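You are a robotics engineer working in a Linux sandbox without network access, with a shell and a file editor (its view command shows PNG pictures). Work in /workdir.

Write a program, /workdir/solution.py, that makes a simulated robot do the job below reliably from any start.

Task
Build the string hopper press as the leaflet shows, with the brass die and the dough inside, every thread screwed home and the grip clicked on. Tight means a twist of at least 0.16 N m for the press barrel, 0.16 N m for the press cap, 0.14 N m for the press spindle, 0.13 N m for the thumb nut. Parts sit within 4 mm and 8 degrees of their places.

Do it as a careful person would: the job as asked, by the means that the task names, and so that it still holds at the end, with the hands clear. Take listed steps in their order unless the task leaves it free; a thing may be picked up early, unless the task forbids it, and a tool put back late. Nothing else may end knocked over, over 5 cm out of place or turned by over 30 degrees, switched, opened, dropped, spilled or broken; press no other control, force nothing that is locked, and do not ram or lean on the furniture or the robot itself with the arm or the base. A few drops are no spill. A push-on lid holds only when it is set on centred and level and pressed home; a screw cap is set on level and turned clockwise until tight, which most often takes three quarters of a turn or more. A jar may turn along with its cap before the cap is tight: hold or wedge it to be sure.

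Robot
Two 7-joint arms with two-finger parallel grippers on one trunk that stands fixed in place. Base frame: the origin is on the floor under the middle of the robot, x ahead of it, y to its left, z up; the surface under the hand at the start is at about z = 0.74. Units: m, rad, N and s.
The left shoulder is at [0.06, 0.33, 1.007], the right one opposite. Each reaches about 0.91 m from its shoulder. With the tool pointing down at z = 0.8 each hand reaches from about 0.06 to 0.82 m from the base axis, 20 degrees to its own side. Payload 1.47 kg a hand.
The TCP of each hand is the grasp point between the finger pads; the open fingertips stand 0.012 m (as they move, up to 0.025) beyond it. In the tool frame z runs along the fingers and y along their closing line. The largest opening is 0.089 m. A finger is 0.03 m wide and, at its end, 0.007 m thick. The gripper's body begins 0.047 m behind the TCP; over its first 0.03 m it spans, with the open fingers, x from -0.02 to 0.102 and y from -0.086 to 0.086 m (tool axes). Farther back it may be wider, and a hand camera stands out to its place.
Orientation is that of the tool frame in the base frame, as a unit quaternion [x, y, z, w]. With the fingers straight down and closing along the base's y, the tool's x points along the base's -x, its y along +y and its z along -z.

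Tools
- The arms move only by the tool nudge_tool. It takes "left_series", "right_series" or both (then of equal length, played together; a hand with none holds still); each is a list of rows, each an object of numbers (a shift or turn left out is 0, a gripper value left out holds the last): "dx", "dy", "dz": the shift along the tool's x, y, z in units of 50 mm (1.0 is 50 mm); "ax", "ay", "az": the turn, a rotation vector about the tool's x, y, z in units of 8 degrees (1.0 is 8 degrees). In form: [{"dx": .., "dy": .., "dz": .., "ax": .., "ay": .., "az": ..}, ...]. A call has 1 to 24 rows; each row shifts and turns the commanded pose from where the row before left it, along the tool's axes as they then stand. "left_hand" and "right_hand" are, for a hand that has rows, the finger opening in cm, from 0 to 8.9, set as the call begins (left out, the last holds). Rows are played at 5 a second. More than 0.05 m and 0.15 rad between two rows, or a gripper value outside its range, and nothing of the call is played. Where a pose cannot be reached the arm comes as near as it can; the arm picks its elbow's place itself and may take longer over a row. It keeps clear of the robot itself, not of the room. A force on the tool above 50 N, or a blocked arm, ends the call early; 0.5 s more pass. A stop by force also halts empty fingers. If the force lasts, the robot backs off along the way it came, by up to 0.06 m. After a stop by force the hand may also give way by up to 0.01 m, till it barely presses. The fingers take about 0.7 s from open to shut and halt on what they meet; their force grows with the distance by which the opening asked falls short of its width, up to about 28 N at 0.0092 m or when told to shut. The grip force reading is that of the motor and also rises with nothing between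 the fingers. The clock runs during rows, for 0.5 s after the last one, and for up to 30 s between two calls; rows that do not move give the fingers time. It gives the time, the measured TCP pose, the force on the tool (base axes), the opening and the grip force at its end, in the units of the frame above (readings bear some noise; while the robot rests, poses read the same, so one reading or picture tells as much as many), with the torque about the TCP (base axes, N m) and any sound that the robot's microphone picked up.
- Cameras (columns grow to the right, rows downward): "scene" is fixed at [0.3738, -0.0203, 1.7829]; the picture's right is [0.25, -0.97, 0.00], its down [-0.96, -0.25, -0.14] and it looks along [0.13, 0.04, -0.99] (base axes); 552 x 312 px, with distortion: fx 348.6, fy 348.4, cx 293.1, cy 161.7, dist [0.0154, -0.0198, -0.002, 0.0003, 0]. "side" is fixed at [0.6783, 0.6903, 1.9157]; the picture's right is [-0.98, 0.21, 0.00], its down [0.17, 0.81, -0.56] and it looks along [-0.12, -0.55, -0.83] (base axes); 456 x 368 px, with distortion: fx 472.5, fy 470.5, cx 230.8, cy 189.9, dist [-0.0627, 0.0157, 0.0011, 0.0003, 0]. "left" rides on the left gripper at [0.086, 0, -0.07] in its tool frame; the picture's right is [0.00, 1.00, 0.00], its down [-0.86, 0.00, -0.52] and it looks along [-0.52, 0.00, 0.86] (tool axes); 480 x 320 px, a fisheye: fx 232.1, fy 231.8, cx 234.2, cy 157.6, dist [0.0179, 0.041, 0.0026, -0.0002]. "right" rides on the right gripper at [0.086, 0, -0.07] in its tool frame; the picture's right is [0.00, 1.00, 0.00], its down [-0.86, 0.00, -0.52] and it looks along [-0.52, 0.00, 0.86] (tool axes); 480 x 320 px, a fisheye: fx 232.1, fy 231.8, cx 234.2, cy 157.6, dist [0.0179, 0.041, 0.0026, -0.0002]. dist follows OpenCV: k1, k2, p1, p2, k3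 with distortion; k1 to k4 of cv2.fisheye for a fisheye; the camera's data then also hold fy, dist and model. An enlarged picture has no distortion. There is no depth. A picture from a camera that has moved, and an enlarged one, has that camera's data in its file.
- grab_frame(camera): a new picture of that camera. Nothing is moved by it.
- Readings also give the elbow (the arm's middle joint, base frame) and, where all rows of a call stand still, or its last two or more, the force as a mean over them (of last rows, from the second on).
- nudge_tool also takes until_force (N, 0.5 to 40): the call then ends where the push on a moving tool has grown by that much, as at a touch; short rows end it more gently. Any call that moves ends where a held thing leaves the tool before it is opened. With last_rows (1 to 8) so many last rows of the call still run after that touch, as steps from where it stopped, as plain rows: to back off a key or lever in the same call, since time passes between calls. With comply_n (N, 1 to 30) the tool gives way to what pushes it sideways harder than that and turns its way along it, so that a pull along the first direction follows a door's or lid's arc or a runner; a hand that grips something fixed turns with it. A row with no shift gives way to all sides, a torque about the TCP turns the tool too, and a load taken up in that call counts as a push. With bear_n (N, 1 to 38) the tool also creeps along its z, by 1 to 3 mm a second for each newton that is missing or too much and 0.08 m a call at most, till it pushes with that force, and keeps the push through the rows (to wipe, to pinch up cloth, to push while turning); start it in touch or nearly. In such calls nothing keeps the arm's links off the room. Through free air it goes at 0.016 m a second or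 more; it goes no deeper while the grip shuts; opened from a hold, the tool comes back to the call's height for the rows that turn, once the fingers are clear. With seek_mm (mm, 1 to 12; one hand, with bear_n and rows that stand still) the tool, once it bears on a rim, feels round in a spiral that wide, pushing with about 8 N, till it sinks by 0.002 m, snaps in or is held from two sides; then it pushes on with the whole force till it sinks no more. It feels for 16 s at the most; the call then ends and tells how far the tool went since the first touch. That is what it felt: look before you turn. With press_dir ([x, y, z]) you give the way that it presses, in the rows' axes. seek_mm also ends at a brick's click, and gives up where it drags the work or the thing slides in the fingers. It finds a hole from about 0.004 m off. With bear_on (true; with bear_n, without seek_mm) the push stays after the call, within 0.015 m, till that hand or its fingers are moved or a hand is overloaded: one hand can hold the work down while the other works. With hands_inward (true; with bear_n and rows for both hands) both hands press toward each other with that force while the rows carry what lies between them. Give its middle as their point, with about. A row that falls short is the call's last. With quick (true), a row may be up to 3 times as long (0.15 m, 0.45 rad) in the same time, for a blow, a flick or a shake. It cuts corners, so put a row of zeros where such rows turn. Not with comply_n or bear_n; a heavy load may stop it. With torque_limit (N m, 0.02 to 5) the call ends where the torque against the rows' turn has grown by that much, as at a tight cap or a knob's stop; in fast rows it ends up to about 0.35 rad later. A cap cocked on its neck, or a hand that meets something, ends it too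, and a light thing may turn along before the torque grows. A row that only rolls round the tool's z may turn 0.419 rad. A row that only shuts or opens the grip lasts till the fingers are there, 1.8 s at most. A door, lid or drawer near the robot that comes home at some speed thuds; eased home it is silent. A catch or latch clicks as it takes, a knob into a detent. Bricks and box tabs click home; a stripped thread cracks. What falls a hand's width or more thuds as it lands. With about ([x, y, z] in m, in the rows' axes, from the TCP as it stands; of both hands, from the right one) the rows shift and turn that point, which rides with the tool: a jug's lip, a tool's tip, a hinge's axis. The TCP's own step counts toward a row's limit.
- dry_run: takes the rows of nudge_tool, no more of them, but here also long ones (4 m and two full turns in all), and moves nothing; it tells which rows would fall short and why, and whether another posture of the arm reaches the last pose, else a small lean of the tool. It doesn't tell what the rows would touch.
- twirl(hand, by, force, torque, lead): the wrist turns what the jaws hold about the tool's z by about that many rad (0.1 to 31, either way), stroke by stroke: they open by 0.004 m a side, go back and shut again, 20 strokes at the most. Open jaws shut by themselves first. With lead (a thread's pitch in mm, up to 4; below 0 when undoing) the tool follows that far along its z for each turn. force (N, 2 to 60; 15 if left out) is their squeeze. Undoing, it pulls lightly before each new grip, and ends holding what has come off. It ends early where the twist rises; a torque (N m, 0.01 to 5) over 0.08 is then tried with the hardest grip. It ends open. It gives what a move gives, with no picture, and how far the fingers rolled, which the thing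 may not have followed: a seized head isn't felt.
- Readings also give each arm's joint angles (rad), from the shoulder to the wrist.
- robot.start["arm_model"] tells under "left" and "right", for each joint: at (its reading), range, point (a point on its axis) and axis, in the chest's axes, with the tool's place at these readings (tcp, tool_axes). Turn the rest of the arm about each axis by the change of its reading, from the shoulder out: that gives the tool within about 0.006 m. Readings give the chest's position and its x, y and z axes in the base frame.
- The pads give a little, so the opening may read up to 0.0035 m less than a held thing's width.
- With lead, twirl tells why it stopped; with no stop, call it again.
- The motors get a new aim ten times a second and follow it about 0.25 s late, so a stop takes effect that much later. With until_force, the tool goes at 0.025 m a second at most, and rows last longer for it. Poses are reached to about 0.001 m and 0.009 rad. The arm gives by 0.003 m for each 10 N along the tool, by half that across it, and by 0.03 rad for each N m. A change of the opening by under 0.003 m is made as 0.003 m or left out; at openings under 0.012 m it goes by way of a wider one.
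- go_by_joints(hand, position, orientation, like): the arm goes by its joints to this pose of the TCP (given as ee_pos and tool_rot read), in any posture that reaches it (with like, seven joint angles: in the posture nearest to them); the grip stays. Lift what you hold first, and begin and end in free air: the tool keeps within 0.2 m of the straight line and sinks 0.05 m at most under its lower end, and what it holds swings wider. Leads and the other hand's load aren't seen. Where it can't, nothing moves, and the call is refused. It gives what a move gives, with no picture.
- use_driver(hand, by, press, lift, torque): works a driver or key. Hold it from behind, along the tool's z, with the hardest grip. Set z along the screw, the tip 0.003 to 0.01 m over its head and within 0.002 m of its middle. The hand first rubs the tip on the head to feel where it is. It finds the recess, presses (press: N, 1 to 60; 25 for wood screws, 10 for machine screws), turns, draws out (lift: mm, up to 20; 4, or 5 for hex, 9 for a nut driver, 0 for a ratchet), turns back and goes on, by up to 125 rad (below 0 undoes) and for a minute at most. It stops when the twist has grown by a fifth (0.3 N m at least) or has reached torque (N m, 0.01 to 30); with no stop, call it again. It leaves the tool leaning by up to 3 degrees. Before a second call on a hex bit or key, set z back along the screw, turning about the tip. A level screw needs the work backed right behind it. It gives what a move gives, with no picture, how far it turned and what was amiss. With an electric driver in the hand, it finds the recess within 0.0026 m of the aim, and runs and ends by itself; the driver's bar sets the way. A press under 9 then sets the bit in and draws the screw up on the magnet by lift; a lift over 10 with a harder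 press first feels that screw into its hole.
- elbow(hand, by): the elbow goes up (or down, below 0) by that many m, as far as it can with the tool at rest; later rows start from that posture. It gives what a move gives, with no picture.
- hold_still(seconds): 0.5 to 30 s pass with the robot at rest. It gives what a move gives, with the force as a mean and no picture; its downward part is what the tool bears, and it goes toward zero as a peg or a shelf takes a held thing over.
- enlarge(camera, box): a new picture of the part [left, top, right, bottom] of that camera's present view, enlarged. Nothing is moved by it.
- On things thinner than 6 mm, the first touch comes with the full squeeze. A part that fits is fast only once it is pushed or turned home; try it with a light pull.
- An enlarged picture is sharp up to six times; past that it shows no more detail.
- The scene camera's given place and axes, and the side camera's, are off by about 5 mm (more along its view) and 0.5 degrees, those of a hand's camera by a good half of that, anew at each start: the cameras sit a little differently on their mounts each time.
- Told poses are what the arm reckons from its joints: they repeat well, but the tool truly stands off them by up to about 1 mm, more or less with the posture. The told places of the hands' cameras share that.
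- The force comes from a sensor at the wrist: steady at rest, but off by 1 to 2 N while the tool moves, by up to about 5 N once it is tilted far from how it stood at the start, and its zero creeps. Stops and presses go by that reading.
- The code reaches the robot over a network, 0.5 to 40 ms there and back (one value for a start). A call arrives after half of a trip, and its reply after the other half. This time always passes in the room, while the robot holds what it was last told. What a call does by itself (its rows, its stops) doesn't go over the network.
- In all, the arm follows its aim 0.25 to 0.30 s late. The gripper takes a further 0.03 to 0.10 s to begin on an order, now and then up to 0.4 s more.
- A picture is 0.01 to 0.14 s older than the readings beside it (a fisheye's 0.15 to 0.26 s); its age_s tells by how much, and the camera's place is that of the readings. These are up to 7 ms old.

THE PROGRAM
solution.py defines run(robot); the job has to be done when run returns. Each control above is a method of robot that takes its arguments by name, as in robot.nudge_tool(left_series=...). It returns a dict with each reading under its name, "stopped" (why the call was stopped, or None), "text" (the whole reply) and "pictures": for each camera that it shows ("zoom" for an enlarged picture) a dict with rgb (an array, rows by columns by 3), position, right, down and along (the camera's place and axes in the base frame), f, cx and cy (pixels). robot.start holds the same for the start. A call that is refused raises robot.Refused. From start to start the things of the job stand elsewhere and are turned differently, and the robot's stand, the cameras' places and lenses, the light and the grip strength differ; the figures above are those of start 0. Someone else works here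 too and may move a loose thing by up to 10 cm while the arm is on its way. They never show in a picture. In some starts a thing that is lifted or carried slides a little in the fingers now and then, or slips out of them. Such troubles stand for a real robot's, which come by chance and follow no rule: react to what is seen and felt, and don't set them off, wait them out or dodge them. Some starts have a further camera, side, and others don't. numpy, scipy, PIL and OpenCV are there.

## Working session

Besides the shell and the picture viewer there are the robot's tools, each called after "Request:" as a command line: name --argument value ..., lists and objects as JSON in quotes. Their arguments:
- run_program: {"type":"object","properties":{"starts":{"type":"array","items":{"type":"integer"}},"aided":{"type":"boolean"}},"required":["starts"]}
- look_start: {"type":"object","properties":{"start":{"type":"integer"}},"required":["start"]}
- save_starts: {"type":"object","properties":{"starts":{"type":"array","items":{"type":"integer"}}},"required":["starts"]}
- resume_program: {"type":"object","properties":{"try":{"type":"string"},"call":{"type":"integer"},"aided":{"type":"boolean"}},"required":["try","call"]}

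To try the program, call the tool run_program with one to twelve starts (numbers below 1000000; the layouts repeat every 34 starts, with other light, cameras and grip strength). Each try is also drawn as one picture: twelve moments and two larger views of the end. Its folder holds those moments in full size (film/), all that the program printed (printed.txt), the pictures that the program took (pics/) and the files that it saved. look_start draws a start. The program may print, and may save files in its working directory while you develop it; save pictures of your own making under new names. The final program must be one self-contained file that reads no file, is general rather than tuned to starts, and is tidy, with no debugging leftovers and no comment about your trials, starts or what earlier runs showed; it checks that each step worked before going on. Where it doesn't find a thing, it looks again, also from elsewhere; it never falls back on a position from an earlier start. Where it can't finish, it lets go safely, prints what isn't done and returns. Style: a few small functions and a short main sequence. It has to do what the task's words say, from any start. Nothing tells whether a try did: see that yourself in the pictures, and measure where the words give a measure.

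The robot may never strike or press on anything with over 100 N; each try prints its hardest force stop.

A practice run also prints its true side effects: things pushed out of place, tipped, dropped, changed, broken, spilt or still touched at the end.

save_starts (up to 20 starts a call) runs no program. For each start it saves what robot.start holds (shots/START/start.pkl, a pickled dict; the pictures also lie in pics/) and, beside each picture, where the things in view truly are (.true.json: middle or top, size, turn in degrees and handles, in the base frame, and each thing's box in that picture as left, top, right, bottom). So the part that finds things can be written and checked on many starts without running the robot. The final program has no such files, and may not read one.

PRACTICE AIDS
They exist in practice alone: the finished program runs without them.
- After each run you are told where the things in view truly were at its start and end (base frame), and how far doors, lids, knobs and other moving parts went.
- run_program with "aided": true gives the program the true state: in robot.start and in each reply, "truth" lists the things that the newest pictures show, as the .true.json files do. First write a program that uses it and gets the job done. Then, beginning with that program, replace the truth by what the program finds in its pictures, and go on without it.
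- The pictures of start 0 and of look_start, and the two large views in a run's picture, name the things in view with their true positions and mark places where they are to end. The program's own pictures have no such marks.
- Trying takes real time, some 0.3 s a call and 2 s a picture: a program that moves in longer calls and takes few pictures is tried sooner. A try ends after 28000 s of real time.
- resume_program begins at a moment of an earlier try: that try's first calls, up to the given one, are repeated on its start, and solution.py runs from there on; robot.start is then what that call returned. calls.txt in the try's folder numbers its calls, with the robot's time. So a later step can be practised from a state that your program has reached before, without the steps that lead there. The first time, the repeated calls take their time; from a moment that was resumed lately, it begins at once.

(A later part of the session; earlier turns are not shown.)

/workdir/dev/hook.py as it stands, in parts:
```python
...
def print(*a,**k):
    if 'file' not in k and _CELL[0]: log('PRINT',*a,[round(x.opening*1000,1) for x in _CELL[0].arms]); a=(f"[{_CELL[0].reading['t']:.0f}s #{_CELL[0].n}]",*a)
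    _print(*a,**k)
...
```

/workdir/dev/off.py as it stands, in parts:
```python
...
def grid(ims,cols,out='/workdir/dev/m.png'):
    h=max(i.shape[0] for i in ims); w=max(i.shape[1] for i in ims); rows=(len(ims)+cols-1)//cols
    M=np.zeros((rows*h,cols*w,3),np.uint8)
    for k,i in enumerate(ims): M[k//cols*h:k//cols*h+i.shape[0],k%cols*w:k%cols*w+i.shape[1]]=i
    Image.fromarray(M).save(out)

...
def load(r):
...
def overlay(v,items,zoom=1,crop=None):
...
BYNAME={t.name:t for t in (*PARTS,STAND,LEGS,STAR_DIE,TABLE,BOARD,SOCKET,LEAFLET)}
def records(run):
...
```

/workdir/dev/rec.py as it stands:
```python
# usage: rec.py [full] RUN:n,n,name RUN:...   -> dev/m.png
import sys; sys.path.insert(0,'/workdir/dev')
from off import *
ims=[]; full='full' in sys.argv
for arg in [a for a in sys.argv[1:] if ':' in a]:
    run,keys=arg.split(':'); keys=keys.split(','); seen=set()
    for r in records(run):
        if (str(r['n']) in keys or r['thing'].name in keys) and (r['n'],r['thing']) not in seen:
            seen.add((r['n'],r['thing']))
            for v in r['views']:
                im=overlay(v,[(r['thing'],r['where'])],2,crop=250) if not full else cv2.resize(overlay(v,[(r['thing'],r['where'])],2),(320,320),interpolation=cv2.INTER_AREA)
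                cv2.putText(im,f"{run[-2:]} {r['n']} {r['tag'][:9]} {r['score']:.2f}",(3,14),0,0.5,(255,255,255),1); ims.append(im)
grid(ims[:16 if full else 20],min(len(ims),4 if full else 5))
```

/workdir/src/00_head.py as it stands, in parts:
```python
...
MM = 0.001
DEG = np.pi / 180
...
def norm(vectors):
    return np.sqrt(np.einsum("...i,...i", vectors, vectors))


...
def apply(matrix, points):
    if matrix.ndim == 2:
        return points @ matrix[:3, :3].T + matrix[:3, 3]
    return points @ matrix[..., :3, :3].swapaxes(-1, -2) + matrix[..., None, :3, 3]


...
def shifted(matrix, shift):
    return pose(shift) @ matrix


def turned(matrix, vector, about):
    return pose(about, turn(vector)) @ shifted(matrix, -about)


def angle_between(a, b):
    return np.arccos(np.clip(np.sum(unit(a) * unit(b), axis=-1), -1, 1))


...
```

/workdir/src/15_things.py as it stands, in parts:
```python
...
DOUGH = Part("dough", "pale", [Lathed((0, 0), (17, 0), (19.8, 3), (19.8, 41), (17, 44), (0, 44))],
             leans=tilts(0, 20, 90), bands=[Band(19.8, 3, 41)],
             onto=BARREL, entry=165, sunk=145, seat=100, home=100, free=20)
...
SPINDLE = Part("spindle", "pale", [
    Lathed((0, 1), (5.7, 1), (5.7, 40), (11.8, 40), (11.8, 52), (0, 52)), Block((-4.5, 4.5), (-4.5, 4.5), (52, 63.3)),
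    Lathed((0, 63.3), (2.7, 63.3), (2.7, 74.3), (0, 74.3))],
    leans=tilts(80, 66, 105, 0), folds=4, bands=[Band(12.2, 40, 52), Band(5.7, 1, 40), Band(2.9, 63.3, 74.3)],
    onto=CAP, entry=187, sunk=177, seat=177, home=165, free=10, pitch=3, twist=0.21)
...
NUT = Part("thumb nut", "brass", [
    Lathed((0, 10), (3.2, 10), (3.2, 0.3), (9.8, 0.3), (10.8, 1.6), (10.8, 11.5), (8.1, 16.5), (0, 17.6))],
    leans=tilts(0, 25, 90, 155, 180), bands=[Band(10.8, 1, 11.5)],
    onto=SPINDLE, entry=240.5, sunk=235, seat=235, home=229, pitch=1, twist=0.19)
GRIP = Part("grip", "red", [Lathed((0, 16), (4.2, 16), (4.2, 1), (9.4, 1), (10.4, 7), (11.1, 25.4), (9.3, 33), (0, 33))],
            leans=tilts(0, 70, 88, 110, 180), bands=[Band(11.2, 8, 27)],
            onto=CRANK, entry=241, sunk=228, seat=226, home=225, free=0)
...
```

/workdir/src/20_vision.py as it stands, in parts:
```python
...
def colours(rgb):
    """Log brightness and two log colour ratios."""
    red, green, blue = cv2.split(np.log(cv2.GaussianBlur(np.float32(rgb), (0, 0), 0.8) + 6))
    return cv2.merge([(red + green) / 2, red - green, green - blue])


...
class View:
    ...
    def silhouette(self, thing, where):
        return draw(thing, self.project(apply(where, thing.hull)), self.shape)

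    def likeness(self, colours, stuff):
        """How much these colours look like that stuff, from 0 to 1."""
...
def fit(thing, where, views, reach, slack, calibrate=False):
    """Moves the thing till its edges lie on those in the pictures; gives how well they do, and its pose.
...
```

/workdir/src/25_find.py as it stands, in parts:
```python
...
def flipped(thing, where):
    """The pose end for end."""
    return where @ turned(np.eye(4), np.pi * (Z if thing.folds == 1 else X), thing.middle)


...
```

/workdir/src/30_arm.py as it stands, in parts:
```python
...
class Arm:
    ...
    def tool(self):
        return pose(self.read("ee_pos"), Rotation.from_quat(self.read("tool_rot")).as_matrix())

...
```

View /workdir/dev/m.png

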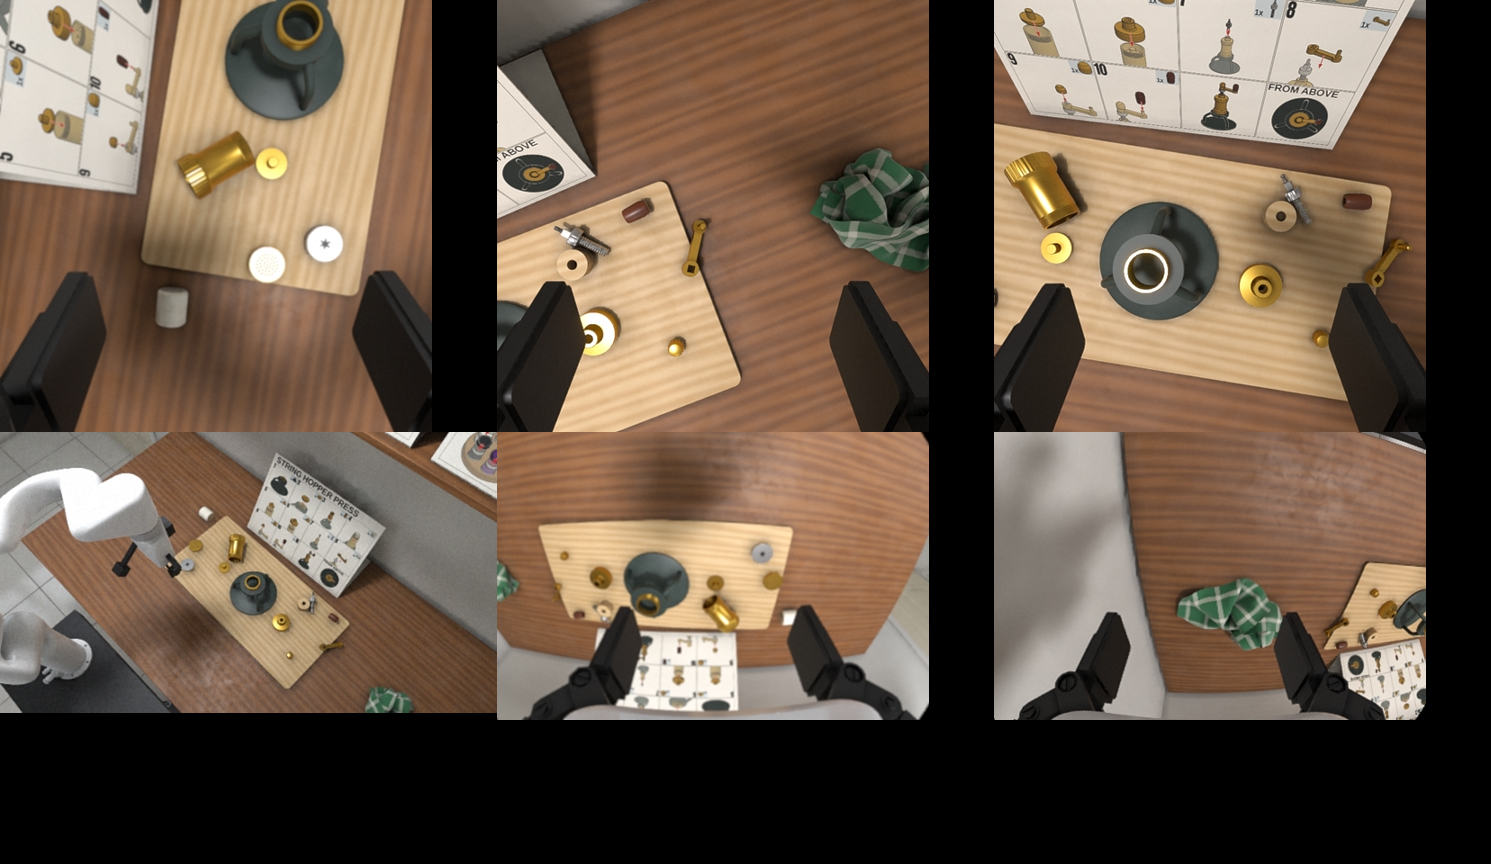

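```bash
cd /workdir; export OMP_NUM_THREADS=1 OPENBLAS_NUM_THREADS=1; cat > dev/t_fill.py <<'E'
import sys; sys.path.insert(0,'/workdir/dev')
from off import *
import collections
def fill(thing,where,view):
    mask=view.silhouette(thing,where)
    for o,at in [view.hand]: mask*=1-view.silhouette(o,at)
    m=mask>0.5
    if m.sum()<10: return np.nan,np.nan
    c=view.colours[m]
    return view.likeness(c,thing.stuff).mean(), view.likeness(c,'wood').mean()
S=collections.defaultdict(list)
for run in sorted(glob.glob('runs/02[67]_start*')):
    try: R=records(run[5:])
    except Exception as e: continue
    for r in R:
        if r['tag'] not in ('inspect','survey','upright') or not r['truth']: continue
        e=norm(apply(r['where'],r['thing'].middle)-r['truth']['centre'])*1000
        f=np.array([fill(r['thing'],r['where'],v) for v in r['views']])
        S[r['thing'].name,bool(e<8),bool(r['where'][2,3]>0.81)].append((np.nanmax(f[:,0]),np.nanmin(f[:,1]),r['score'],run[-10:],r['n'],r['tag']))
for k in sorted(S):
    a=np.array([x[:3] for x in S[k]])
    if k[1]: print(k,len(a),'fill',np.percentile(a[:,0],[0,10,50]).round(2),'wood',np.percentile(a[:,1],[50,90,100]).round(2),'score',np.percentile(a[:,2],[0,10,50]).round(2))
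    else: print(k,len(a),[ (round(float(x[0]),2),round(float(x[1]),2),round(float(x[2]),2),x[5][0]) for x in S[k] if x[2]>0.5][:14])
E
timeout 550 python3 dev/t_fill.py 2>&1 | grep -v Warn
```

```text
('barrel', False, False) 23 [(0.9, 0.96, 0.64, 's'), (0.88, 0.96, 0.64, 's'), (0.82, 0.99, 0.65, 's'), (0.81, 0.99, 0.57, 's'), (0.92, 0.0, 0.65, 's'), (0.8, 0.99, 0.61, 's'), (0.89, 0.95, 0.62, 's'), (0.97, 1.0, 0.76, 's'), (0.9, 0.96, 0.63, 's'), (0.94, 1.0, 0.85, 's'), (0.87, 0.96, 0.63, 's'), (0.95, 1.0, 0.74, 's')]
('barrel', False, True) 9 [(0.91, 0.77, 0.55, 'i'), (0.92, 0.81, 0.52, 'i'), (0.89, 0.75, 0.56, 'i')]
('barrel', True, False) 19 fill [0.91 0.91 0.94] wood [0.94 0.99 0.99] score [0.89 0.91 0.93]
('barrel', True, True) 23 fill [0.89 0.9  0.92] wood [0.82 0.88 0.9 ] score [0.48 0.71 0.97]
('brass die', False, False) 27 [(0.94, 0.96, 1.09, 's'), (0.99, 0.99, 1.08, 'i'), (0.94, 0.98, 1.1, 's'), (0.99, 0.99, 1.13, 'i'), (0.96, 0.98, 1.0, 's'), (0.99, 0.99, 1.06, 'i'), (0.99, 0.99, 1.04, 'i'), (0.86, 0.57, 0.61, 's'), (0.89, 0.96, 0.77, 's'), (0.81, 1.0, 0.56, 's'), (0.92, 0.98, 0.76, 's'), (0.79, 1.0, 0.57, 's'), (0.97, 1.0, 0.81, 's'), (1.0, 0.98, 0.63, 'i')]
('brass die', False, True) 2 [(0.54, 0.7, 0.59, 'i'), (0.56, 0.66, 0.56, 'i')]
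('brass die', True, False) 22 fill [0.93 0.93 0.96] wood [0.99 0.99 0.99] score [0.93 0.95 0.98]
('brass die', True, True) 11 fill [0.93 0.94 0.95] wood [0.99 0.99 0.99] score [0.72 0.72 0.77]
('cap', True, False) 10 fill [0.99 0.99 1.  ] wood [1. 1. 1.] score [0.98 1.02 1.04]
('cap', True, True) 20 fill [0.96 0.97 0.98] wood [0.97 0.98 0.98] score [0.86 0.87 0.9 ]
('crank', True, False) 12 fill [0.94 0.97 0.98] wood [0.99 1.   1.  ] score [0.98 0.99 1.07]
('crank', True, True) 24 fill [0.88 0.89 0.95] wood [0.97 1.   1.  ] score [0.54 0.74 0.98]
('dough', False, False) 1 [(0.9, 0.12, 0.65, 's')]
('dough', True, False) 11 fill [0.9  0.92 0.97] wood [0.05 0.1  0.16] score [0.88 0.88 0.93]
('dough', True, True) 10 fill [0.35 0.38 0.5 ] wood [0.51 0.65 0.71] score [0.41 0.7  1.02]
('grip', True, False) 18 fill [0.75 0.81 0.94] wood [0.   0.01 0.03] score [0.59 0.63 0.73]
('grip', True, True) 19 fill [0.69 0.74 0.86] wood [0.02 0.02 0.04] score [0.56 0.57 0.6 ]
('piston', False, False) 20 [(0.75, 0.63, 0.51, 's'), (0.76, 0.77, 0.55, 's'), (0.78, 0.79, 0.57, 's'), (0.75, 0.77, 0.54, 's'), (0.76, 0.77, 0.55, 's'), (0.76, 0.77, 0.57, 's'), (0.77, 0.77, 0.55, 's'), (0.75, 0.77, 0.52, 's'), (0.76, 0.58, 0.54, 's'), (0.77, 0.79, 0.57, 's'), (0.76, 0.77, 0.57, 's'), (0.73, 0.59, 0.52, 's'), (0.76, 0.78, 0.56, 's'), (0.76, 0.78, 0.55, 's')]
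('piston', True, False) 10 fill [0.98 0.98 0.98] wood [1. 1. 1.] score [0.99 1.03 1.06]
('piston', True, True) 16 fill [1. 1. 1.] wood [0.99 1.   1.  ] score [0.27 0.37 0.46]
('spindle', False, False) 1 [(0.81, 0.28, 0.76, 's')]
('spindle', False, True) 1 []
('spindle', True, False) 12 fill [0.61 0.61 0.7 ] wood [0.28 0.39 0.41] score [0.57 0.57 0.62]
('spindle', True, True) 20 fill [0.62 0.64 0.72] wood [0.28 0.33 0.41] score [0.7  0.72 0.79]
('stand', True, False) 7 fill [0.79 0.81 0.83] wood [0.17 0.22 0.26] score [0.98 1.   1.04]
('thumb nut', False, False) 2 [(0.9, 1.0, 0.81, 's'), (0.9, 1.0, 0.82, 's')]
('thumb nut', False, True) 1 []
('thumb nut', True, False) 21 fill [0.91 0.92 0.97] wood [0.95 0.99 1.  ] score [0.66 0.79 0.83]
('thumb nut', True, True) 18 fill [0.93 0.94 0.94] wood [0.96 1.   1.  ] score [0.56 0.58 0.63]
```

```bash
cd /workdir; export OMP_NUM_THREADS=1 OPENBLAS_NUM_THREADS=1; python3 dev/rec.py 027_start22:42,50,118,124,165
```

```text
(no output)
```

View /workdir/dev/m.png

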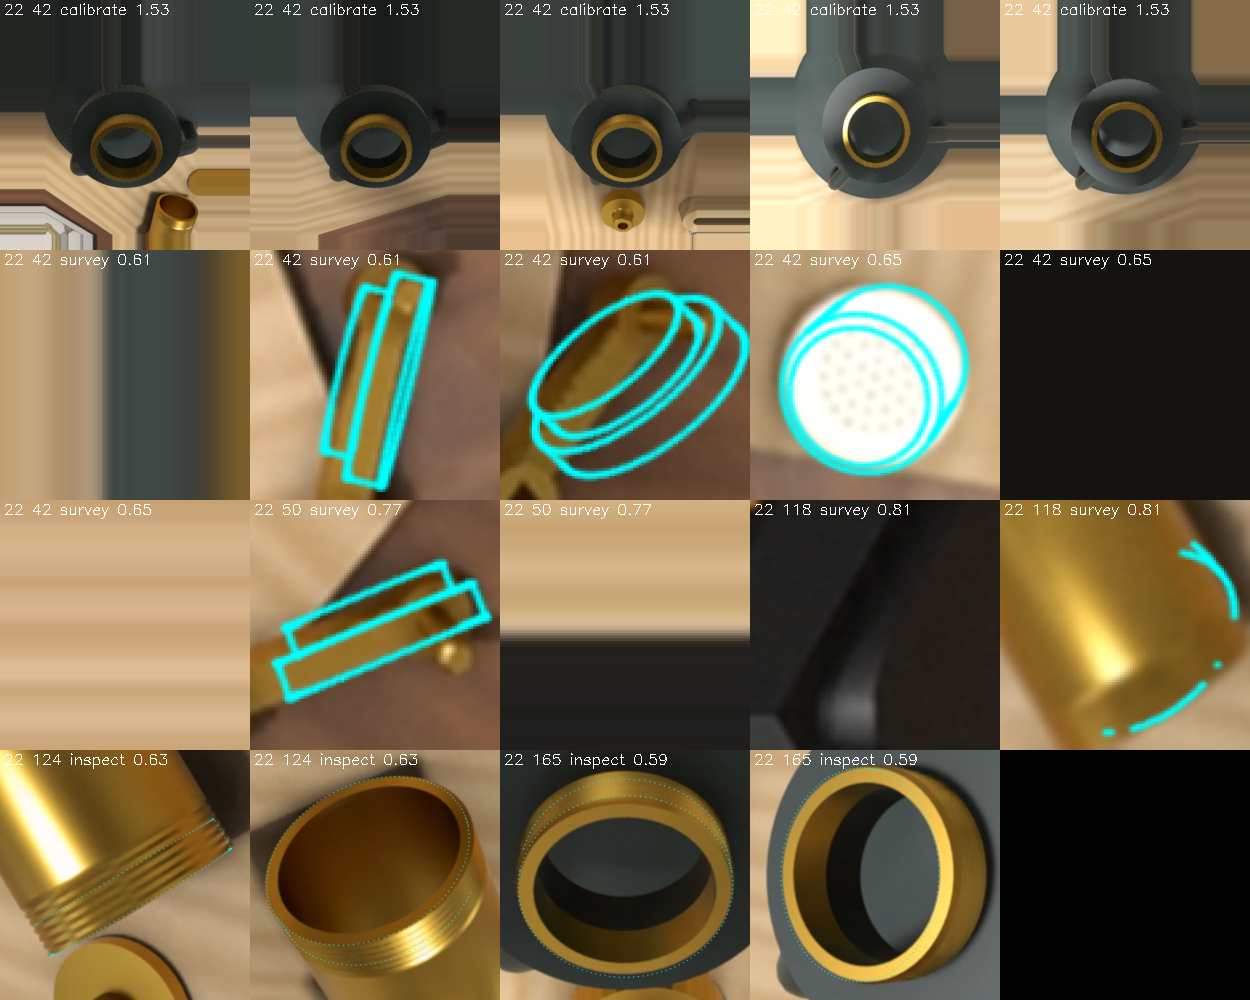

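```bash
cd /workdir; grep -B2 "left the tool" runs/02[567]*/log.txt | grep -v PRINT | cut -c6-170; echo; cut -c1-200 runs/027_start16/log.txt | grep -v "recognise\|clear_hands\|survey" | head -70
```

```text
026_start1/log.txt-[423s #206] plan_hold left dough cost 0.6 w 40/52 lean 0 slant 0 tip [ 0.  0. 22.] cpu 6
026_start1/log.txt-[438s #210]   fit approach dough 0.90 moved [ 0.5 -0.7  0. ] turned [ 0.2 -0.   0. ] ERR [-0.2  2.8  0.7]
026_start1/log.txt:[443s #213]   stop nudge_tool stopped in row 2 (left hand): the held thing left the tool; the commanded pose is now the measured one

026_start5/log.txt-[410s #204] plan_hold left dough cost 0.6 w 40/52 lean 0 slant 0 tip [ 0.  0. 22.] cpu 6
026_start5/log.txt-[424s #209]   fit approach dough 0.94 moved [ 0.1 -0.1 -0. ] turned [-0. -0. -0.] ERR [0.8 2.4 0.3]
026_start5/log.txt:[429s #212]   stop nudge_tool stopped in row 2 (left hand): the held thing left the tool; the commanded pose is now the measured one
026_start5/log.txt-[429s #212] grasp left w 36.8 f 3.5 cpu 0
026_start5/log.txt:[430s #213]   stop nudge_tool stopped in row 4 (left hand): the held thing left the tool; the commanded pose is now the measured one

026_start7/log.txt-[298s #144] plan_hold left dough cost 0.6 w 40/52 lean 0 slant 0 tip [ 0. -0. 22.] cpu 6
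026_start7/log.txt-[308s #148]   fit approach dough 0.95 moved [-0.1  0.1 -0. ] turned [-0.  0. -0.] ERR [ 1.5  0.7 -0.1]
026_start7/log.txt:[313s #151]   stop nudge_tool stopped in row 2 (left hand): the held thing left the tool; the commanded pose is now the measured one

026_start8/log.txt-[332s #152] plan_hold left dough cost 0.6 w 40/52 lean 0 slant 0 tip [ 0. -0. 22.] cpu 6
026_start8/log.txt-[345s #156]   fit approach dough 0.91 moved [ 0.  -0.1 -0. ] turned [-0.1  0.1  0. ] ERR [ 1.9 -0.9 -0.3]
026_start8/log.txt:[350s #159]   stop nudge_tool stopped in row 2 (left hand): the held thing left the tool; the commanded pose is now the measured one

027_start1/log.txt-[369s #189] plan_seat left [609.3   8.  895. ] tilt 0.0 yaw -32 cpu 0
027_start1/log.txt-[378s #193]   fit approach dough 0.91 moved [ 0.3 -0.2  0. ] turned [-0.   0.1 -0. ] ERR [-0.2  3.3  0.4]
027_start1/log.txt:[382s #196]   stop nudge_tool stopped in row 2 (left hand): the held thing left the tool; the commanded pose is now the measured one

027_start16/log.txt-[98s #56] plan_seat left [611.8 -46.1 835.6] tilt 0.0 yaw 120 cpu 0
027_start16/log.txt-[98s #56] set_on left
027_start16/log.txt:[100s #57]   stop go_by_joints stopped (left hand): the held thing left the tool; the commanded pose is now the measured one

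027_start16/log.txt-[204s #105] set_down left
027_start16/log.txt-[204s #105] plan_rest left [378.5  47.4 762.7] tilt 154.9 yaw 6 cpu 1
027_start16/log.txt:[208s #107]   stop nudge_tool stopped in row 4 (left hand): the held thing left the tool; the commanded pose is now the measured one

027_start16/log.txt-[326s #161] set_down left
027_start16/log.txt-[326s #161] plan_rest left [378.5  47.4 762.7] tilt 155.0 yaw -35 cpu 0
027_start16/log.txt:[327s #162]   stop go_by_joints stopped (left hand): the held thing left the tool; the commanded pose is now the measured one

027_start16/log.txt-[392s #190] set_down left
027_start16/log.txt-[392s #190] plan_rest left [382.6  48.5 762.7] tilt 155.0 yaw 31 cpu 0
027_start16/log.txt:[394s #191]   stop go_by_joints stopped (left hand): the held thing left the tool; the commanded pose is now the measured one

027_start16/log.txt-[763s #380]   fit approach brass die 1.01 moved [-0.2 -0.   0.1] turned [-0.1  0.1 -0. ] ERR [-1.1 -1.  -9. ]
027_start16/log.txt-[768s #383] grasp left w 46.9 f 27.6 cpu 0
027_start16/log.txt:[770s #384]   stop nudge_tool stopped in row 5 (left hand): the held thing left the tool; the commanded pose is now the measured one

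027_start17/log.txt-[312s #150] plan_seat left [632.4 -39.2 894.9] tilt 0.0 yaw 19 cpu 0
027_start17/log.txt-[321s #154]   fit approach dough 0.94 moved [ 0.3 -0.8  0.1] turned [ 0.1  0.  -0. ] ERR [ 0.3  2.5 -1.1]
027_start17/log.txt:[326s #157]   stop nudge_tool stopped in row 2 (left hand): the held thing left the tool; the commanded pose is now the measured one

027_start31/log.txt-[845s #380] plan_seat right [609.6  -3.2 967. ] tilt 0.0 yaw 110 cpu 0
027_start31/log.txt-[845s #380] set_on right
027_start31/log.txt:[847s #381]   stop go_by_joints stopped (right hand): the held thing left the tool; the commanded pose is now the measured one

[34s #26]   fit calibrate stand 1.50 moved [ 0.2  0.6 -0.2] turned [-0.  0.  0.] ERR [-0.2 -0.5 -0.2]
[55s #42]   fit calibrate stand 1.51 moved [-1.   1.5 -0.2] turned [-0.  0.  0.] ERR [-1.2  0.9 -0.4]
[55s #42] mount brass die
[80s #48]   seen brass die [0.96, 0.64, 0.09, 0.61, 0.36, 0.15, 0.64, 0.96, 0.95, 0.96, 0.64, 0.64, 0.64] [521.6  88.7 748.8] tilt 0.2 yaw 102 moved [-1.   0.8 -2.2] ERR [-1.4  0.7 -1.2]
[80s #48] plan_hold left brass die cost 1.6 w 48/60 lean 0 slant 0 tip [0.  0.  7.1] cpu 6
[80s #48] plan_seat left [611.8 -46.1 835.6] tilt 0.0 yaw 60 cpu 0
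[91s #52]   fit approach brass die 0.94 moved [-0.1  0.1  0. ] turned [-0.  0. -0.] ERR [-1.5  0.8 -1.1]
[96s #55] grasp left w 47.3 f 27.8 cpu 0
[98s #56] plan_seat left [611.8 -46.1 835.6] tilt 0.0 yaw 120 cpu 0
[98s #56] set_on left
[100s #57]   stop go_by_joints stopped (left hand): the held thing left the tool; the commanded pose is now the measured one
[100s #57] PRINT Trouble: stopped (left hand): the held thing left the tool; the commanded pose is now the measured one [0.0, 88.7]
[115s #69] mount brass die
[142s #76]   seen brass die [1.05, 1.08, 0.6, 0.14, 0.11, 0.17, 0.59, 1.07, 1.07, 1.07, 0.58, 0.58, 0.58] [375.1  47.6 753.4] tilt 179.6 yaw -1 moved [ -7.2   2.8 -10. ] ERR [ 7.1  4.6 -5.6]
[142s #76] plan_hold left brass die cost 18.0 w 48/60 lean 0 slant 180 tip [ 0.  -0.  11.1] cpu 4
[151s #77] plan_hold right brass die cost 17.9 w 48/60 lean 0 slant 180 tip [-0.   0.  11.1] cpu 4
[159s #81]   fit approach brass die 1.01 moved [0.2 0.5 0.1] turned [ 0.1 -0.  -0. ] ERR [ 7.3  5.  -5.5]
[164s #84] grasp left w 47.3 f 27.7 cpu 0
[165s #85] plan_seat left None cpu 0
[165s #85] set_down left
[165s #85] plan_rest left [380.   47.  762.7] tilt 154.9 yaw 4 cpu 1
[170s #88]   stop nudge_tool stopped in row 4 (left hand): the force on the tool changed by as much as was asked; the commanded pose now li
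[180s #96]   seen brass die [0.98, 1.08, 0.61, 0.34, 0.25, 0.25, 0.61, 1.08, 1.08, 1.07, 0.57, 0.58, 0.58] [381.4  50.9 753.6] tilt 179.3 yaw -6 moved [ 0.5  1.3 -9.7] ERR [-1.6  0.8 -0.4]
[180s #96] plan_hold left brass die cost 17.9 w 48/60 lean 1 slant 180 tip [ 0.  -0.  11.1] cpu 4
[188s #97] plan_hold right brass die cost 17.9 w 48/60 lean 1 slant 180 tip [ 0.  -0.  11.1] cpu 4
[197s #101]   fit approach brass die 1.04 moved [ 0.3 -0.1  0.1] turned [ 0.1 -0.1  0. ] ERR [-1.4  0.8 -0.3]
[202s #104] grasp left w 47.6 f 27.9 cpu 0
[204s #105] plan_seat left None cpu 0
[204s #105] set_down left
[204s #105] plan_rest left [378.5  47.4 762.7] tilt 154.9 yaw 6 cpu 1
[208s #107]   stop nudge_tool stopped in row 4 (left hand): the held thing left the tool; the commanded pose is now the measured one
[208s #107] PRINT Trouble: stopped in row 4 (left hand): the held thing left the tool; the commanded pose is now the measured one [4.8, 88.7]
[254s #126] mount brass die
[260s #132]   seen brass die [0.26, 1.12, 0.66, 0.13, 0.43, 0.3, 0.67, 1.12, 1.12, 1.13, 0.39, 0.64, 0.66] [381.9  53.9 754.2] tilt 179.9 yaw 0 moved [-6.3  1.5 -9.2] ERR [  1.9   3.9 -58.8]
[260s #132] plan_hold left brass die cost 17.4 w 48/60 lean 0 slant 180 tip [-0.   0.  12.1] cpu 5
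[271s #133] plan_hold right brass die cost 17.4 w 48/60 lean 0 slant 180 tip [-0.   0.  12.1] cpu 4
[279s #137]   fit approach brass die 1.01 moved [0.  0.2 0.1] turned [-0.1  0.   0. ] ERR [  1.9   4.  -58.7]
[284s #140] grasp left w 47.6 f 27.8 cpu 0
[286s #141] plan_seat left None cpu 0
[286s #141] set_down left
[286s #141] plan_rest left [378.6  47.4 762.7] tilt 154.9 yaw -9 cpu 0
[290s #144]   stop nudge_tool stopped in row 4 (left hand): the force on the tool changed by as much as was asked; the commanded pose now li
[301s #152]   seen brass die [0.3, 1.12, 0.75, 0.38, 0.22, 0.09, 0.31, 1.12, 1.11, 1.12, 0.74, 0.75, 0.75] [380.6  50.6 754.4] tilt 179.7 yaw -16 moved [ 0.5  0.8 -9.3] ERR [-1.4  0.6  0.4]
[301s #152] plan_hold left brass die cost 17.5 w 48/60 lean 0 slant 180 tip [ 0.   0.  12.1] cpu 4
[310s #153] plan_hold right brass die cost 17.4 w 48/60 lean 0 slant 180 tip [ 0.   0.  12.1] cpu 4
[319s #157]   fit approach brass die 1.05 moved [-0. -0.  0.] turned [-0.  0. -0.] ERR [-1.4  0.6  0.4]
[324s #160] grasp left w 47.6 f 28.0 cpu 0
[326s #161] plan_seat left None cpu 0
[326s #161] set_down left
[326s #161] plan_rest left [378.5  47.4 762.7] tilt 155.0 yaw -35 cpu 0
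[327s #162]   stop go_by_joints stopped (left hand): the held thing left the tool; the commanded pose is now the measured one
[327s #162] PRINT Trouble: stopped (left hand): the held thing left the tool; the commanded pose is now the measured one [0.0, 88.7]
[344s #174] mount brass die
[370s #181]   seen brass die [1.09, 0.17, 0.19, 0.48, 0.16, 0.26, 0.3, 1.07, 1.08, 1.08, 0.59, 0.58, 0.58] [378.2  51.6 753.6] tilt 179.8 yaw 1 moved [-0.6  0.9 -0.8] ERR [-0.8  0.6 -3.4]
[370s #181] plan_hold left brass die cost 17.8 w 48/60 lean 0 slant 180 tip [-0.  -0.  11.1] cpu 4
[378s #182] plan_hold right brass die cost 17.8 w 48/60 lean 0 slant 180 tip [ 0.  -0.  11.1] cpu 4
[386s #186]   fit approach brass die 1.05 moved [-0.2  0.5  0.1] turned [0.1 0.  0. ] ERR [-1.   1.1 -3.3]
[390s #189] grasp left w 47.6 f 27.8 cpu 0
[392s #190] plan_seat left None cpu 0
[392s #190] set_down left
[392s #190] plan_rest left [382.6  48.5 762.7] tilt 155.0 yaw 31 cpu 0
[394s #191]   stop go_by_joints stopped (left hand): the held thing left the tool; the commanded pose is now the measured one
[394s #191] PRINT Trouble: stopped (left hand): the held thing left the tool; the commanded pose is now the measured one [0.0, 88.7]
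[437s #210] mount brass die
[444s #216]   seen brass die [1.06, 0.52, 0.11, 0.23, 0.15, 0.12, 0.58, 1.05, 1.04, 1.05, 0.56, 0.56, 0.57] [376.9  52.6 753.8] tilt 179.6 yaw -6 moved [-0.4  0.9 -0.7] ERR [ -1.1   1.6 -50.2]
[444s #216] plan_hold left brass die cost 17.7 w 48/60 lean 0 slant 180 tip [ 0.   0.  11.1] cpu 3
[452s #217] plan_hold right brass die cost 17.7 w 48/60 lean 0 slant 180 tip [ 0.   0.  11.1] cpu 4
[462s #221]   fit approach brass die 1.01 moved [-0.2  0.2  0.1] turned [-0.  0. -0.] ERR [ -1.3   1.8 -50.1]
[467s #224] grasp left w 47.6 f 27.6 cpu 0
[469s #225] plan_seat left None cpu 0
```

```bash
cd /workdir; cut -c1-200 runs/027_start31/log.txt | awk -F'[#\\]]' '$2>=88 && $2<=150' ; sed -n 108,124p runs/027_start31/calls.txt | cut -c1-200
```

```text
[140s #91]   seen brass die [0.76, 0.58] [616.2  -8.3 835.7] tilt 0.2 yaw -25 moved [ 0.4 -0.9 -0. ] ERR [-0.7 -2.3 -0.3]
[140s #91]   upright brass die 0.77 [616.3  -8.3 835.7] tilt 0.0 yaw -28 ERR [-0.7 -2.3 -0.3]
[140s #91] mount barrel
[147s #97]   seen barrel [1.01, 0.33, 0.15, 0.22, 0.16, 0.25, 0.24, 1.02, 1.02, 1.01, 0.24, 0.23, 0.22] [741.3 148.2 749.9] tilt 0.1 yaw 6 moved [-0.7 -0.3 -2. ] ERR [-0.6 -1.7  0.4]
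[147s #97] plan_hold left barrel cost 0.6 w 49/61 lean 0 slant 0 tip [ 0.  -0.  28.9] cpu 6
[147s #97] plan_seat left [616.3  -8.3 834.2] tilt 0.0 yaw -28 cpu 0
[160s #102]   fit approach barrel 0.95 moved [-0.2 -0.3  0.1] turned [ 0.   0.1 -0. ] ERR [-0.8 -2.   0.4]
[166s #105] grasp left w 48.5 f 26.3 cpu 0
[167s #106] plan_seat left [616.3  -8.3 834.2] tilt 0.0 yaw -28 cpu 0
[167s #106] set_on left
[172s #110]   fit measure_load barrel 0.74 moved [ 0.3 -0.7  0.2] turned [ 1.5 -1.   0. ] ERR [-1.4 -2.7 -0.2]
[172s #111]   fit measure_press brass die 0.72 moved [0.3 0.4 0.1] turned [-0.  0.  0.] ERR [-0.5 -1.9 -0.2]
[178s #115]   stop nudge_tool stopped in row 6 (left hand): the force on the tool changed by as much as was asked; the commanded pose now li
[188s #116]   stop nudge_tool stopped in row 3 (left hand): it sank and bears again, or is held from two sides; the commanded pose is now th
[189s #117]   stop nudge_tool stopped in row 1 (left hand): the force on the tool changed by as much as was asked; the commanded pose now li
[189s #117] lower left False off [-6.2  1.8  1.4] force [ 0.3 -0.8 -1.7] cpu 0
[192s #121]   fit measure_load barrel 0.79 moved [0.  0.2 0.5] turned [-0.  -1.6 -0. ] ERR [-0.3 -1.9  0.2]
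[192s #122]   fit measure_press brass die 0.14 moved [-1.2  1.  -0. ] turned [-0.  0.  0.] ERR [ 5.3 -4.9 -0.2]
[192s #122] PRINT Trouble: the brass die is not where it was [48.5, 88.7]
[192s #122] clear_hands
[193s #123] set_down left
[193s #123] plan_rest left [418.4  49.5 741.1] tilt 2.2 yaw -73 cpu 0
[198s #126]   stop nudge_tool stopped in row 4 (left hand): the force on the tool changed by as much as was asked; the commanded pose now li
[205s #129] survey
[215s #139] recognise arrel 1.08 [ 1.5 -1.7  0.7]; dough 0.83 [ 1.2  1.4 -5.7]; iston 1.06 [-0.4 -1.9  1.1]; cap 1.09 [ 1.5 -1.9  0.6]; indle 0.81 [ 1.2 -1.3 -0.2]; crank 1.03 [ 1.2 -1.  -0.8]; b nut 
[215s #139] mount barrel
[239s #146]   seen barrel [1.08, 0.26, 0.25, 0.34, 0.24, 0.26, 0.3, 1.07, 1.08, 1.08, 0.35, 0.34, 0.33] [419.8  47.6 740.3] tilt 0.1 yaw 3 moved [-1.6 -0.7  0.1] ERR [-0.1 -2.4  0.8]
[239s #146] plan_hold left barrel cost 0.5 w 49/61 lean 0 slant 0 tip [-0.  -0.  28.9] cpu 3
[239s #146] plan_seat left [610.2  -4.2 834.5] tilt 0.0 yaw 62 cpu 0
108 170.5 s go_by_joints
109 172.0 s nudge_tool
110 172.1 s enlarge
111 172.2 s enlarge
112 174.0 s nudge_tool
113 175.0 s nudge_tool
114 175.7 s nudge_tool
115 177.5 s nudge_tool
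116 187.6 s nudge_tool
117 188.6 s nudge_tool
118 189.9 s nudge_tool
119 191.0 s go_by_joints
120 191.8 s nudge_tool
121 191.8 s enlarge
122 192.0 s enlarge
123 193.2 s nudge_tool
124 195.4 s go_by_joints
```

```bash
cd /workdir; export OMP_NUM_THREADS=1 OPENBLAS_NUM_THREADS=1; cat > dev/t_load.py <<'E'
import sys; sys.path.insert(0,'/workdir/dev')
from off import *
import collections
for run in sorted(glob.glob('runs/027_start*')):
    R=[r for r in pickle.load(open(run+'/rec.pkl','rb')) if r['tag']=='measure_load']
    G=collections.defaultdict(list)
    for r in R: G[r['n']].append(r)
    out=[]
    for n,g in G.items():
        def d(r):
            t=r['truth']; th=BYNAME[r['thing']]
            return f"{r['score']:.2f} e{norm(apply(r['where'],th.middle)-t['centre'])*1000:.0f} t{angle_between(r['where'][:3,2],Z)/DEG:.0f}/{t.get('tilt',0):.0f}"
        out.append(f"{g[0]['thing'][-5:]} {d(g[0])}"+(f" ALT {d(max(g[1:],key=lambda r:r['score']))}" if len(g)>1 else ''))
    print(run[-7:],' | '.join(out))
E
timeout 550 python3 dev/t_load.py 2>&1 | grep -v Warn
```

```text
_start0 s die 0.84 e3 t1/0 | arrel 0.87 e2 t0/0 | dough 0.36 e2 t0/0 | iston 0.92 e2 t1/0 | cap 0.98 e3 t1/0 | indle 0.72 e3 t0/1 | crank 1.02 e2 t1/1 | b nut 0.62 e3 t1/1 | grip 0.63 e1 t1/0
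_start1 s die 0.90 e2 t0/1 | arrel 0.89 e2 t0/0 | dough 0.43 e3 t2/0 | iston 0.91 e3 t1/0 | cap 0.93 e1 t2/0 | indle 0.78 e0 t1/1 | crank 0.86 e1 t0/0 | b nut 0.71 e0 t0/1 | grip 0.55 e1 t4/1
start16 
start17 s die 0.91 e3 t0/0 | arrel 0.83 e1 t0/1 | dough 0.51 e3 t2/0 | iston 0.89 e3 t1/0 | cap 0.84 e1 t1/0 | indle 0.51 e2 t2/3 | crank 0.90 e1 t1/1 | b nut 0.67 e1 t1/1 | grip 0.64 e1 t2/0
start22 
start31 s die 0.85 e2 t0/1 | arrel 0.74 e3 t2/0 | arrel 0.79 e2 t1/2 | arrel 0.81 e2 t0/0 | dough 0.39 e2 t3/0 | iston 0.91 e1 t1/0 | cap 0.96 e2 t0/0 | indle 0.85 e3 t1/1 | crank 0.89 e1 t1/0 | b nut 0.45 e3 t0/0 | b nut 0.43 e3 t1/2 | b nut 0.46 e3 t2/1 | grip 0.49 e5 t1/1 | grip 0.51 e2 t1/1
_start5 s die 0.86 e2 t0/0 | arrel 1.05 e3 t1/0 | dough 0.36 e2 t3/0 | iston 0.93 e2 t1/0 | cap 0.92 e1 t1/0 | indle 0.72 e1 t1/0 | crank 0.88 e1 t1/0 | b nut 0.67 e1 t1/0 | grip 0.66 e2 t0/1
```

```bash
cd /workdir; export OMP_NUM_THREADS=1 OPENBLAS_NUM_THREADS=1; cat > dev/t_load2.py <<'E'
import sys; sys.path.insert(0,'/workdir/dev')
from off import *
for run in sorted(glob.glob('runs/02[67]_start*'))[int(sys.argv[1])::2]:
    try: R=[r for r in records(run[5:]) if r['tag']=='measure_load' and r['thing'] in (DOUGH,SPINDLE,NUT,GRIP)]
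    except Exception: continue
    out=[];seen=set()
    for r in R:
        if r['n'] in seen: continue
        seen.add(r['n']); part=r['thing']; held=r['guess']; V=r['views']; tool=V[0].hand[1]
        s,w=fit(part,held,V,4*MM,(2,2,5,5))
        alts=[]
        for f,end in enumerate((held,flipped(part,held))[:1+(part in (NUT,GRIP))]):
            a=[fit(part,shifted(turned(end,tool[:3,1]*angle*DEG,apply(held,part.middle)),-drop*MM*Z),V,5*MM,(3,3,5,5)) for angle in (-24,-12,0,12,24) for drop in (0,6)]
            b=max(a,key=first); alts.append(f"{b[0]:.2f} t{angle_between(b[1][:3,2],Z)/DEG:.0f} d{norm(apply(b[1],part.middle)-apply(w,part.middle))*1000:.0f}")
        out.append(f"{part.name[-3:]} {s:.2f} [{', '.join(alts)}]")
    print(run[5:8],run[-2:],' | '.join(out),flush=True)
E
(timeout 550 python3 dev/t_load2.py 0 & timeout 550 python3 dev/t_load2.py 1; wait) 2>&1 | grep -v Warn
```

```text
026 t0 
026 t4 ugh 0.22 [0.40 t18 d7] | ugh 0.47 [0.51 t13 d2] | dle 0.60 [0.61 t3 d1] | nut 0.72 [0.72 t2 d0, 0.61 t168 d2] | rip 0.58 [0.63 t22 d3, 0.63 t158 d3]
026 t2 ugh 0.46 [0.49 t2 d2] | dle 0.78 [0.78 t2 d0] | nut 0.71 [0.71 t0 d0, 0.57 t155 d2] | rip 0.58 [0.57 t18 d3, 0.62 t156 d4] | rip 0.51 [0.49 t8 d2, 0.50 t173 d2]
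026 t5 ugh 0.40 [0.49 t8 d1] | dle 0.63 [0.75 t13 d4]
026 t8 ugh 0.24 [0.38 t2 d1] | dle 0.75 [0.75 t1 d0] | nut 0.68 [0.68 t0 d0, 0.57 t158 d6] | rip 0.68 [0.69 t3 d0, 0.58 t158 d3]
027 t1 ugh 0.43 [0.46 t8 d2] | dle 0.78 [0.79 t1 d0] | nut 0.71 [0.72 t0 d0, 0.54 t168 d2] | rip 0.55 [0.59 t19 d3, 0.57 t157 d4]
027 17 ugh 0.51 [0.56 t25 d5] | dle 0.51 [0.51 t2 d0] | nut 0.67 [0.67 t1 d0, 0.48 t156 d6] | rip 0.64 [0.62 t3 d0, 0.57 t177 d1]
026 t7 ugh 0.35 [0.40 t3 d2] | dle 0.90 [0.90 t0 d0] | nut 0.30 [0.40 t23 d8, 0.45 t176 d3] | nut 0.52 [0.54 t1 d1, 0.43 t156 d4] | nut 0.80 [0.80 t0 d0, 0.56 t167 d2] | rip 0.53 [0.64 t18 d2, 0.61 t158 d3] | rip 0.50 [0.58 t15 d1, 0.48 t165 d1] | rip 0.41 [0.48 t26 d5, 0.50 t153 d5] | rip 0.52 [0.56 t12 d4, 0.56 t175 d6]
027 t0 ugh 0.36 [0.50 t0 d2] | dle 0.72 [0.73 t0 d0] | nut 0.62 [0.53 t2 d5, 0.53 t166 d5] | rip 0.63 [0.68 t0 d1, 0.59 t170 d7]
027 16 
027 22 
027 31 ugh 0.39 [0.39 t11 d4] | dle 0.85 [0.85 t1 d0] | nut 0.45 [0.51 t1 d5, 0.54 t168 d5] | nut 0.43 [0.49 t1 d5, 0.51 t179 d5] | nut 0.46 [0.47 t2 d5, 0.52 t158 d5] | rip 0.49 [0.59 t7 d2, 0.58 t177 d2] | rip 0.51 [0.47 t1 d0, 0.46 t171 d3]
027 t5 ugh 0.36 [0.41 t2 d2] | dle 0.72 [0.89 t10 d6] | nut 0.67 [0.67 t1 d0, 0.52 t168 d2] | rip 0.66 [0.69 t12 d2, 0.63 t178 d2]
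```

```bash
cd /workdir; grep -h "measure_load" runs/02[567]*/log.txt | python3 -c "
import sys,re,numpy as np
for l in sys.stdin:
    m=re.findall(r'\[([-\d\. ]+)\]',l); 
    mv=np.array(m[0].split(),float); tu=np.array(m[1].split(),float)
    if np.linalg.norm(mv)>2 or np.linalg.norm(tu)>4: print(l.strip()[:150])
"; export OMP_NUM_THREADS=1 OPENBLAS_NUM_THREADS=1; python3 - <<'E'
import sys; sys.path.insert(0,'/workdir/dev')
from off import *
ims=[]
for run,names in (('027_start31',('thumb nut','grip','dough')),('027_start5',('spindle','grip','dough')),('026_start7',('grip','thumb nut')),('026_start4',('dough',))):
    seen=set()
    for r in records(run):
        if r['tag']=='measure_load' and r['thing'].name in names and (r['thing'].name not in seen):
            seen.add(r['thing'].name); v=r['views'][0]
            im=cv2.resize(overlay(v,[(r['thing'],r['where'])],2),(330,330),interpolation=cv2.INTER_AREA)
            cv2.putText(im,f"{run[-2:]} {r['n']} {r['score']:.2f}",(3,14),0,0.5,(255,255,255),1); ims.append(im)
grid(ims,5)
E
```

```text
[116s #76]   fit measure_load brass die 0.95 moved [-2.  -0.1 -0.4] turned [-0.2 -0.   0. ] ERR [-1.2 -0.1  0.1]
[189s #109]   fit measure_load barrel 0.90 moved [-0.7  3.1  1.6] turned [ 0.1 -0.1 -0.1] ERR [ 0.   2.6 -0. ]
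[315s #172]   fit measure_load barrel 0.76 moved [-1.   3.1 -1.3] turned [ 0.6 -0.8  0. ] ERR [-1.7  1.4 -1.2]
[182s #106]   fit measure_load barrel 0.85 moved [-2.9 -1.7  0.2] turned [0.1 0.  1.1] ERR [-0.8 -2.  -0.2]
[324s #152]   fit measure_load dough 0.22 moved [-2.8 -2.3  0.3] turned [ 0.  -0.5  1.2] ERR [-0.9 -2.   0.4]
[333s #161]   fit measure_load dough 0.47 moved [-1.  -0.5 -0.2] turned [ 1.4 -5.2  0.5] ERR [-0.3 -2.2  1.2]
[380s #192]   fit measure_load piston 0.83 moved [-1.9 -3.4  0.8] turned [-0.8 -0.5 -1.3] ERR [-1.2 -1.6  1.4]
[1378s #640]   fit measure_load grip 0.58 moved [ 0.3  0.2 -0.1] turned [ 4.5 -1.2  0.1] ERR [ 1.  -0.8 -0.2]
[145s #89]   fit measure_load barrel 1.32 moved [ 0.9  2.2 -2.1] turned [-0.2  0.1 -0. ] ERR [0.7 2.5 1.1]
[300s #168]   fit measure_load barrel 0.78 moved [ 1.6  1.4 -1.5] turned [-0.8 -0.4 -0. ] ERR [ 0.4  2.4 -0.6]
[506s #249]   fit measure_load dough 0.40 moved [1.4 1.9 0.6] turned [ 1.1 -2.9 -1.4] ERR [ 1.2  1.5 -0. ]
[548s #282]   fit measure_load piston 0.93 moved [-1.5  2.1  0.1] turned [-0.3  0.6  0. ] ERR [-0.1  1.5  0.3]
[192s #112]   fit measure_load barrel 1.27 moved [-1.3  1.4 -1.2] turned [-0.   0.3 -0. ] ERR [-0.9  1.4  0.3]
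[360s #186]   fit measure_load piston 0.91 moved [ 1.6  1.1 -0.6] turned [-0.8  0.2  0. ] ERR [ 1.7 -0.6 -0.9]
[708s #313]   fit measure_load crank 0.96 moved [ 2.6 -0.9 -0.7] turned [-0.4  0.3  1.2] ERR [ 0.7 -0.9 -2.1]
[1204s #533]   fit measure_load grip 0.53 moved [-0.1  1.1  0.1] turned [ 6.6  0.2 -0.1] ERR [-0.1  1.  -0.4]
[1229s #543]   fit measure_load grip 0.50 moved [-0.3  0.3  0.9] turned [-7.5 -1.   0.1] ERR [ 0.4  3.1 -1.9]
[1308s #591]   fit measure_load grip 0.41 moved [ 0.2 -0.2 -1.2] turned [5.7 0.8 0.1] ERR [ 0.1  0.5 -1.8]
[1563s #772]   fit measure_load grip 0.52 moved [ 0.2  0.5 -1.3] turned [-6.2 -4.4  0. ] ERR [ 0.5  0.9 -2.2]
[130s #77]   fit measure_load brass die 0.88 moved [ 1.8 -2.3  0.3] turned [ 0.5 -0.2 -0. ] ERR [ 2.1 -0.6 -0.9]
[184s #112]   fit measure_load barrel 0.54 moved [ 1.8 -1.  -1.6] turned [-12.7   0.4   0.1] ERR [ 1.2 15.2 -3.3]
[400s #194]   fit measure_load piston 0.59 moved [ 3.8 -0.5  0.9] turned [-2.  -0.9 -1.9] ERR [0.7 0.1 0.3]
[789s #344]   fit measure_load crank 0.74 moved [-0.6  0.5 -1.3] turned [-1.4 -4.2 -0. ] ERR [ 0.   1.6 -0.7]
[111s #67]   fit measure_load brass die 0.90 moved [-2.   0.6 -0.6] turned [ 0.4  0.2 -0. ] ERR [-0.3  2.2 -0.4]
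[156s #99]   fit measure_load barrel 0.89 moved [-0.7  2.3  1.1] turned [-0.3  0.2 -0. ] ERR [ 0.   2.2 -0.3]
[1060s #443]   fit measure_load grip 0.55 moved [ 0.   0.1 -0. ] turned [ 2.3 -3.6  0.1] ERR [ 0.7  0.7 -1.1]
[333s #163]   fit measure_load dough 0.51 moved [-1.   2.3 -1. ] turned [-0.3 -1.7  0. ] ERR [-0.6  3.1  0.7]
[375s #194]   fit measure_load piston 0.89 moved [ 1.   2.5 -0.4] turned [-0.3  0.6  0.1] ERR [-0.4  2.5 -0.1]
[584s #278]   fit measure_load spindle 0.51 moved [-0.3  1.4 -1.4] turned [2.4 0.8 0.9] ERR [ 0.7  1.8 -0.3]
[144s #92]   fit measure_load barrel 1.05 moved [ 0.5  3.  -2.2] turned [-0.  -0.8  0. ] ERR [0.9 2.3 0.4]
[589s #313]   fit measure_load piston 0.93 moved [-0.7  2.5 -0.6] turned [-0.3 -0.6 -0. ] ERR [ 0.8  1.6 -0.1]
```

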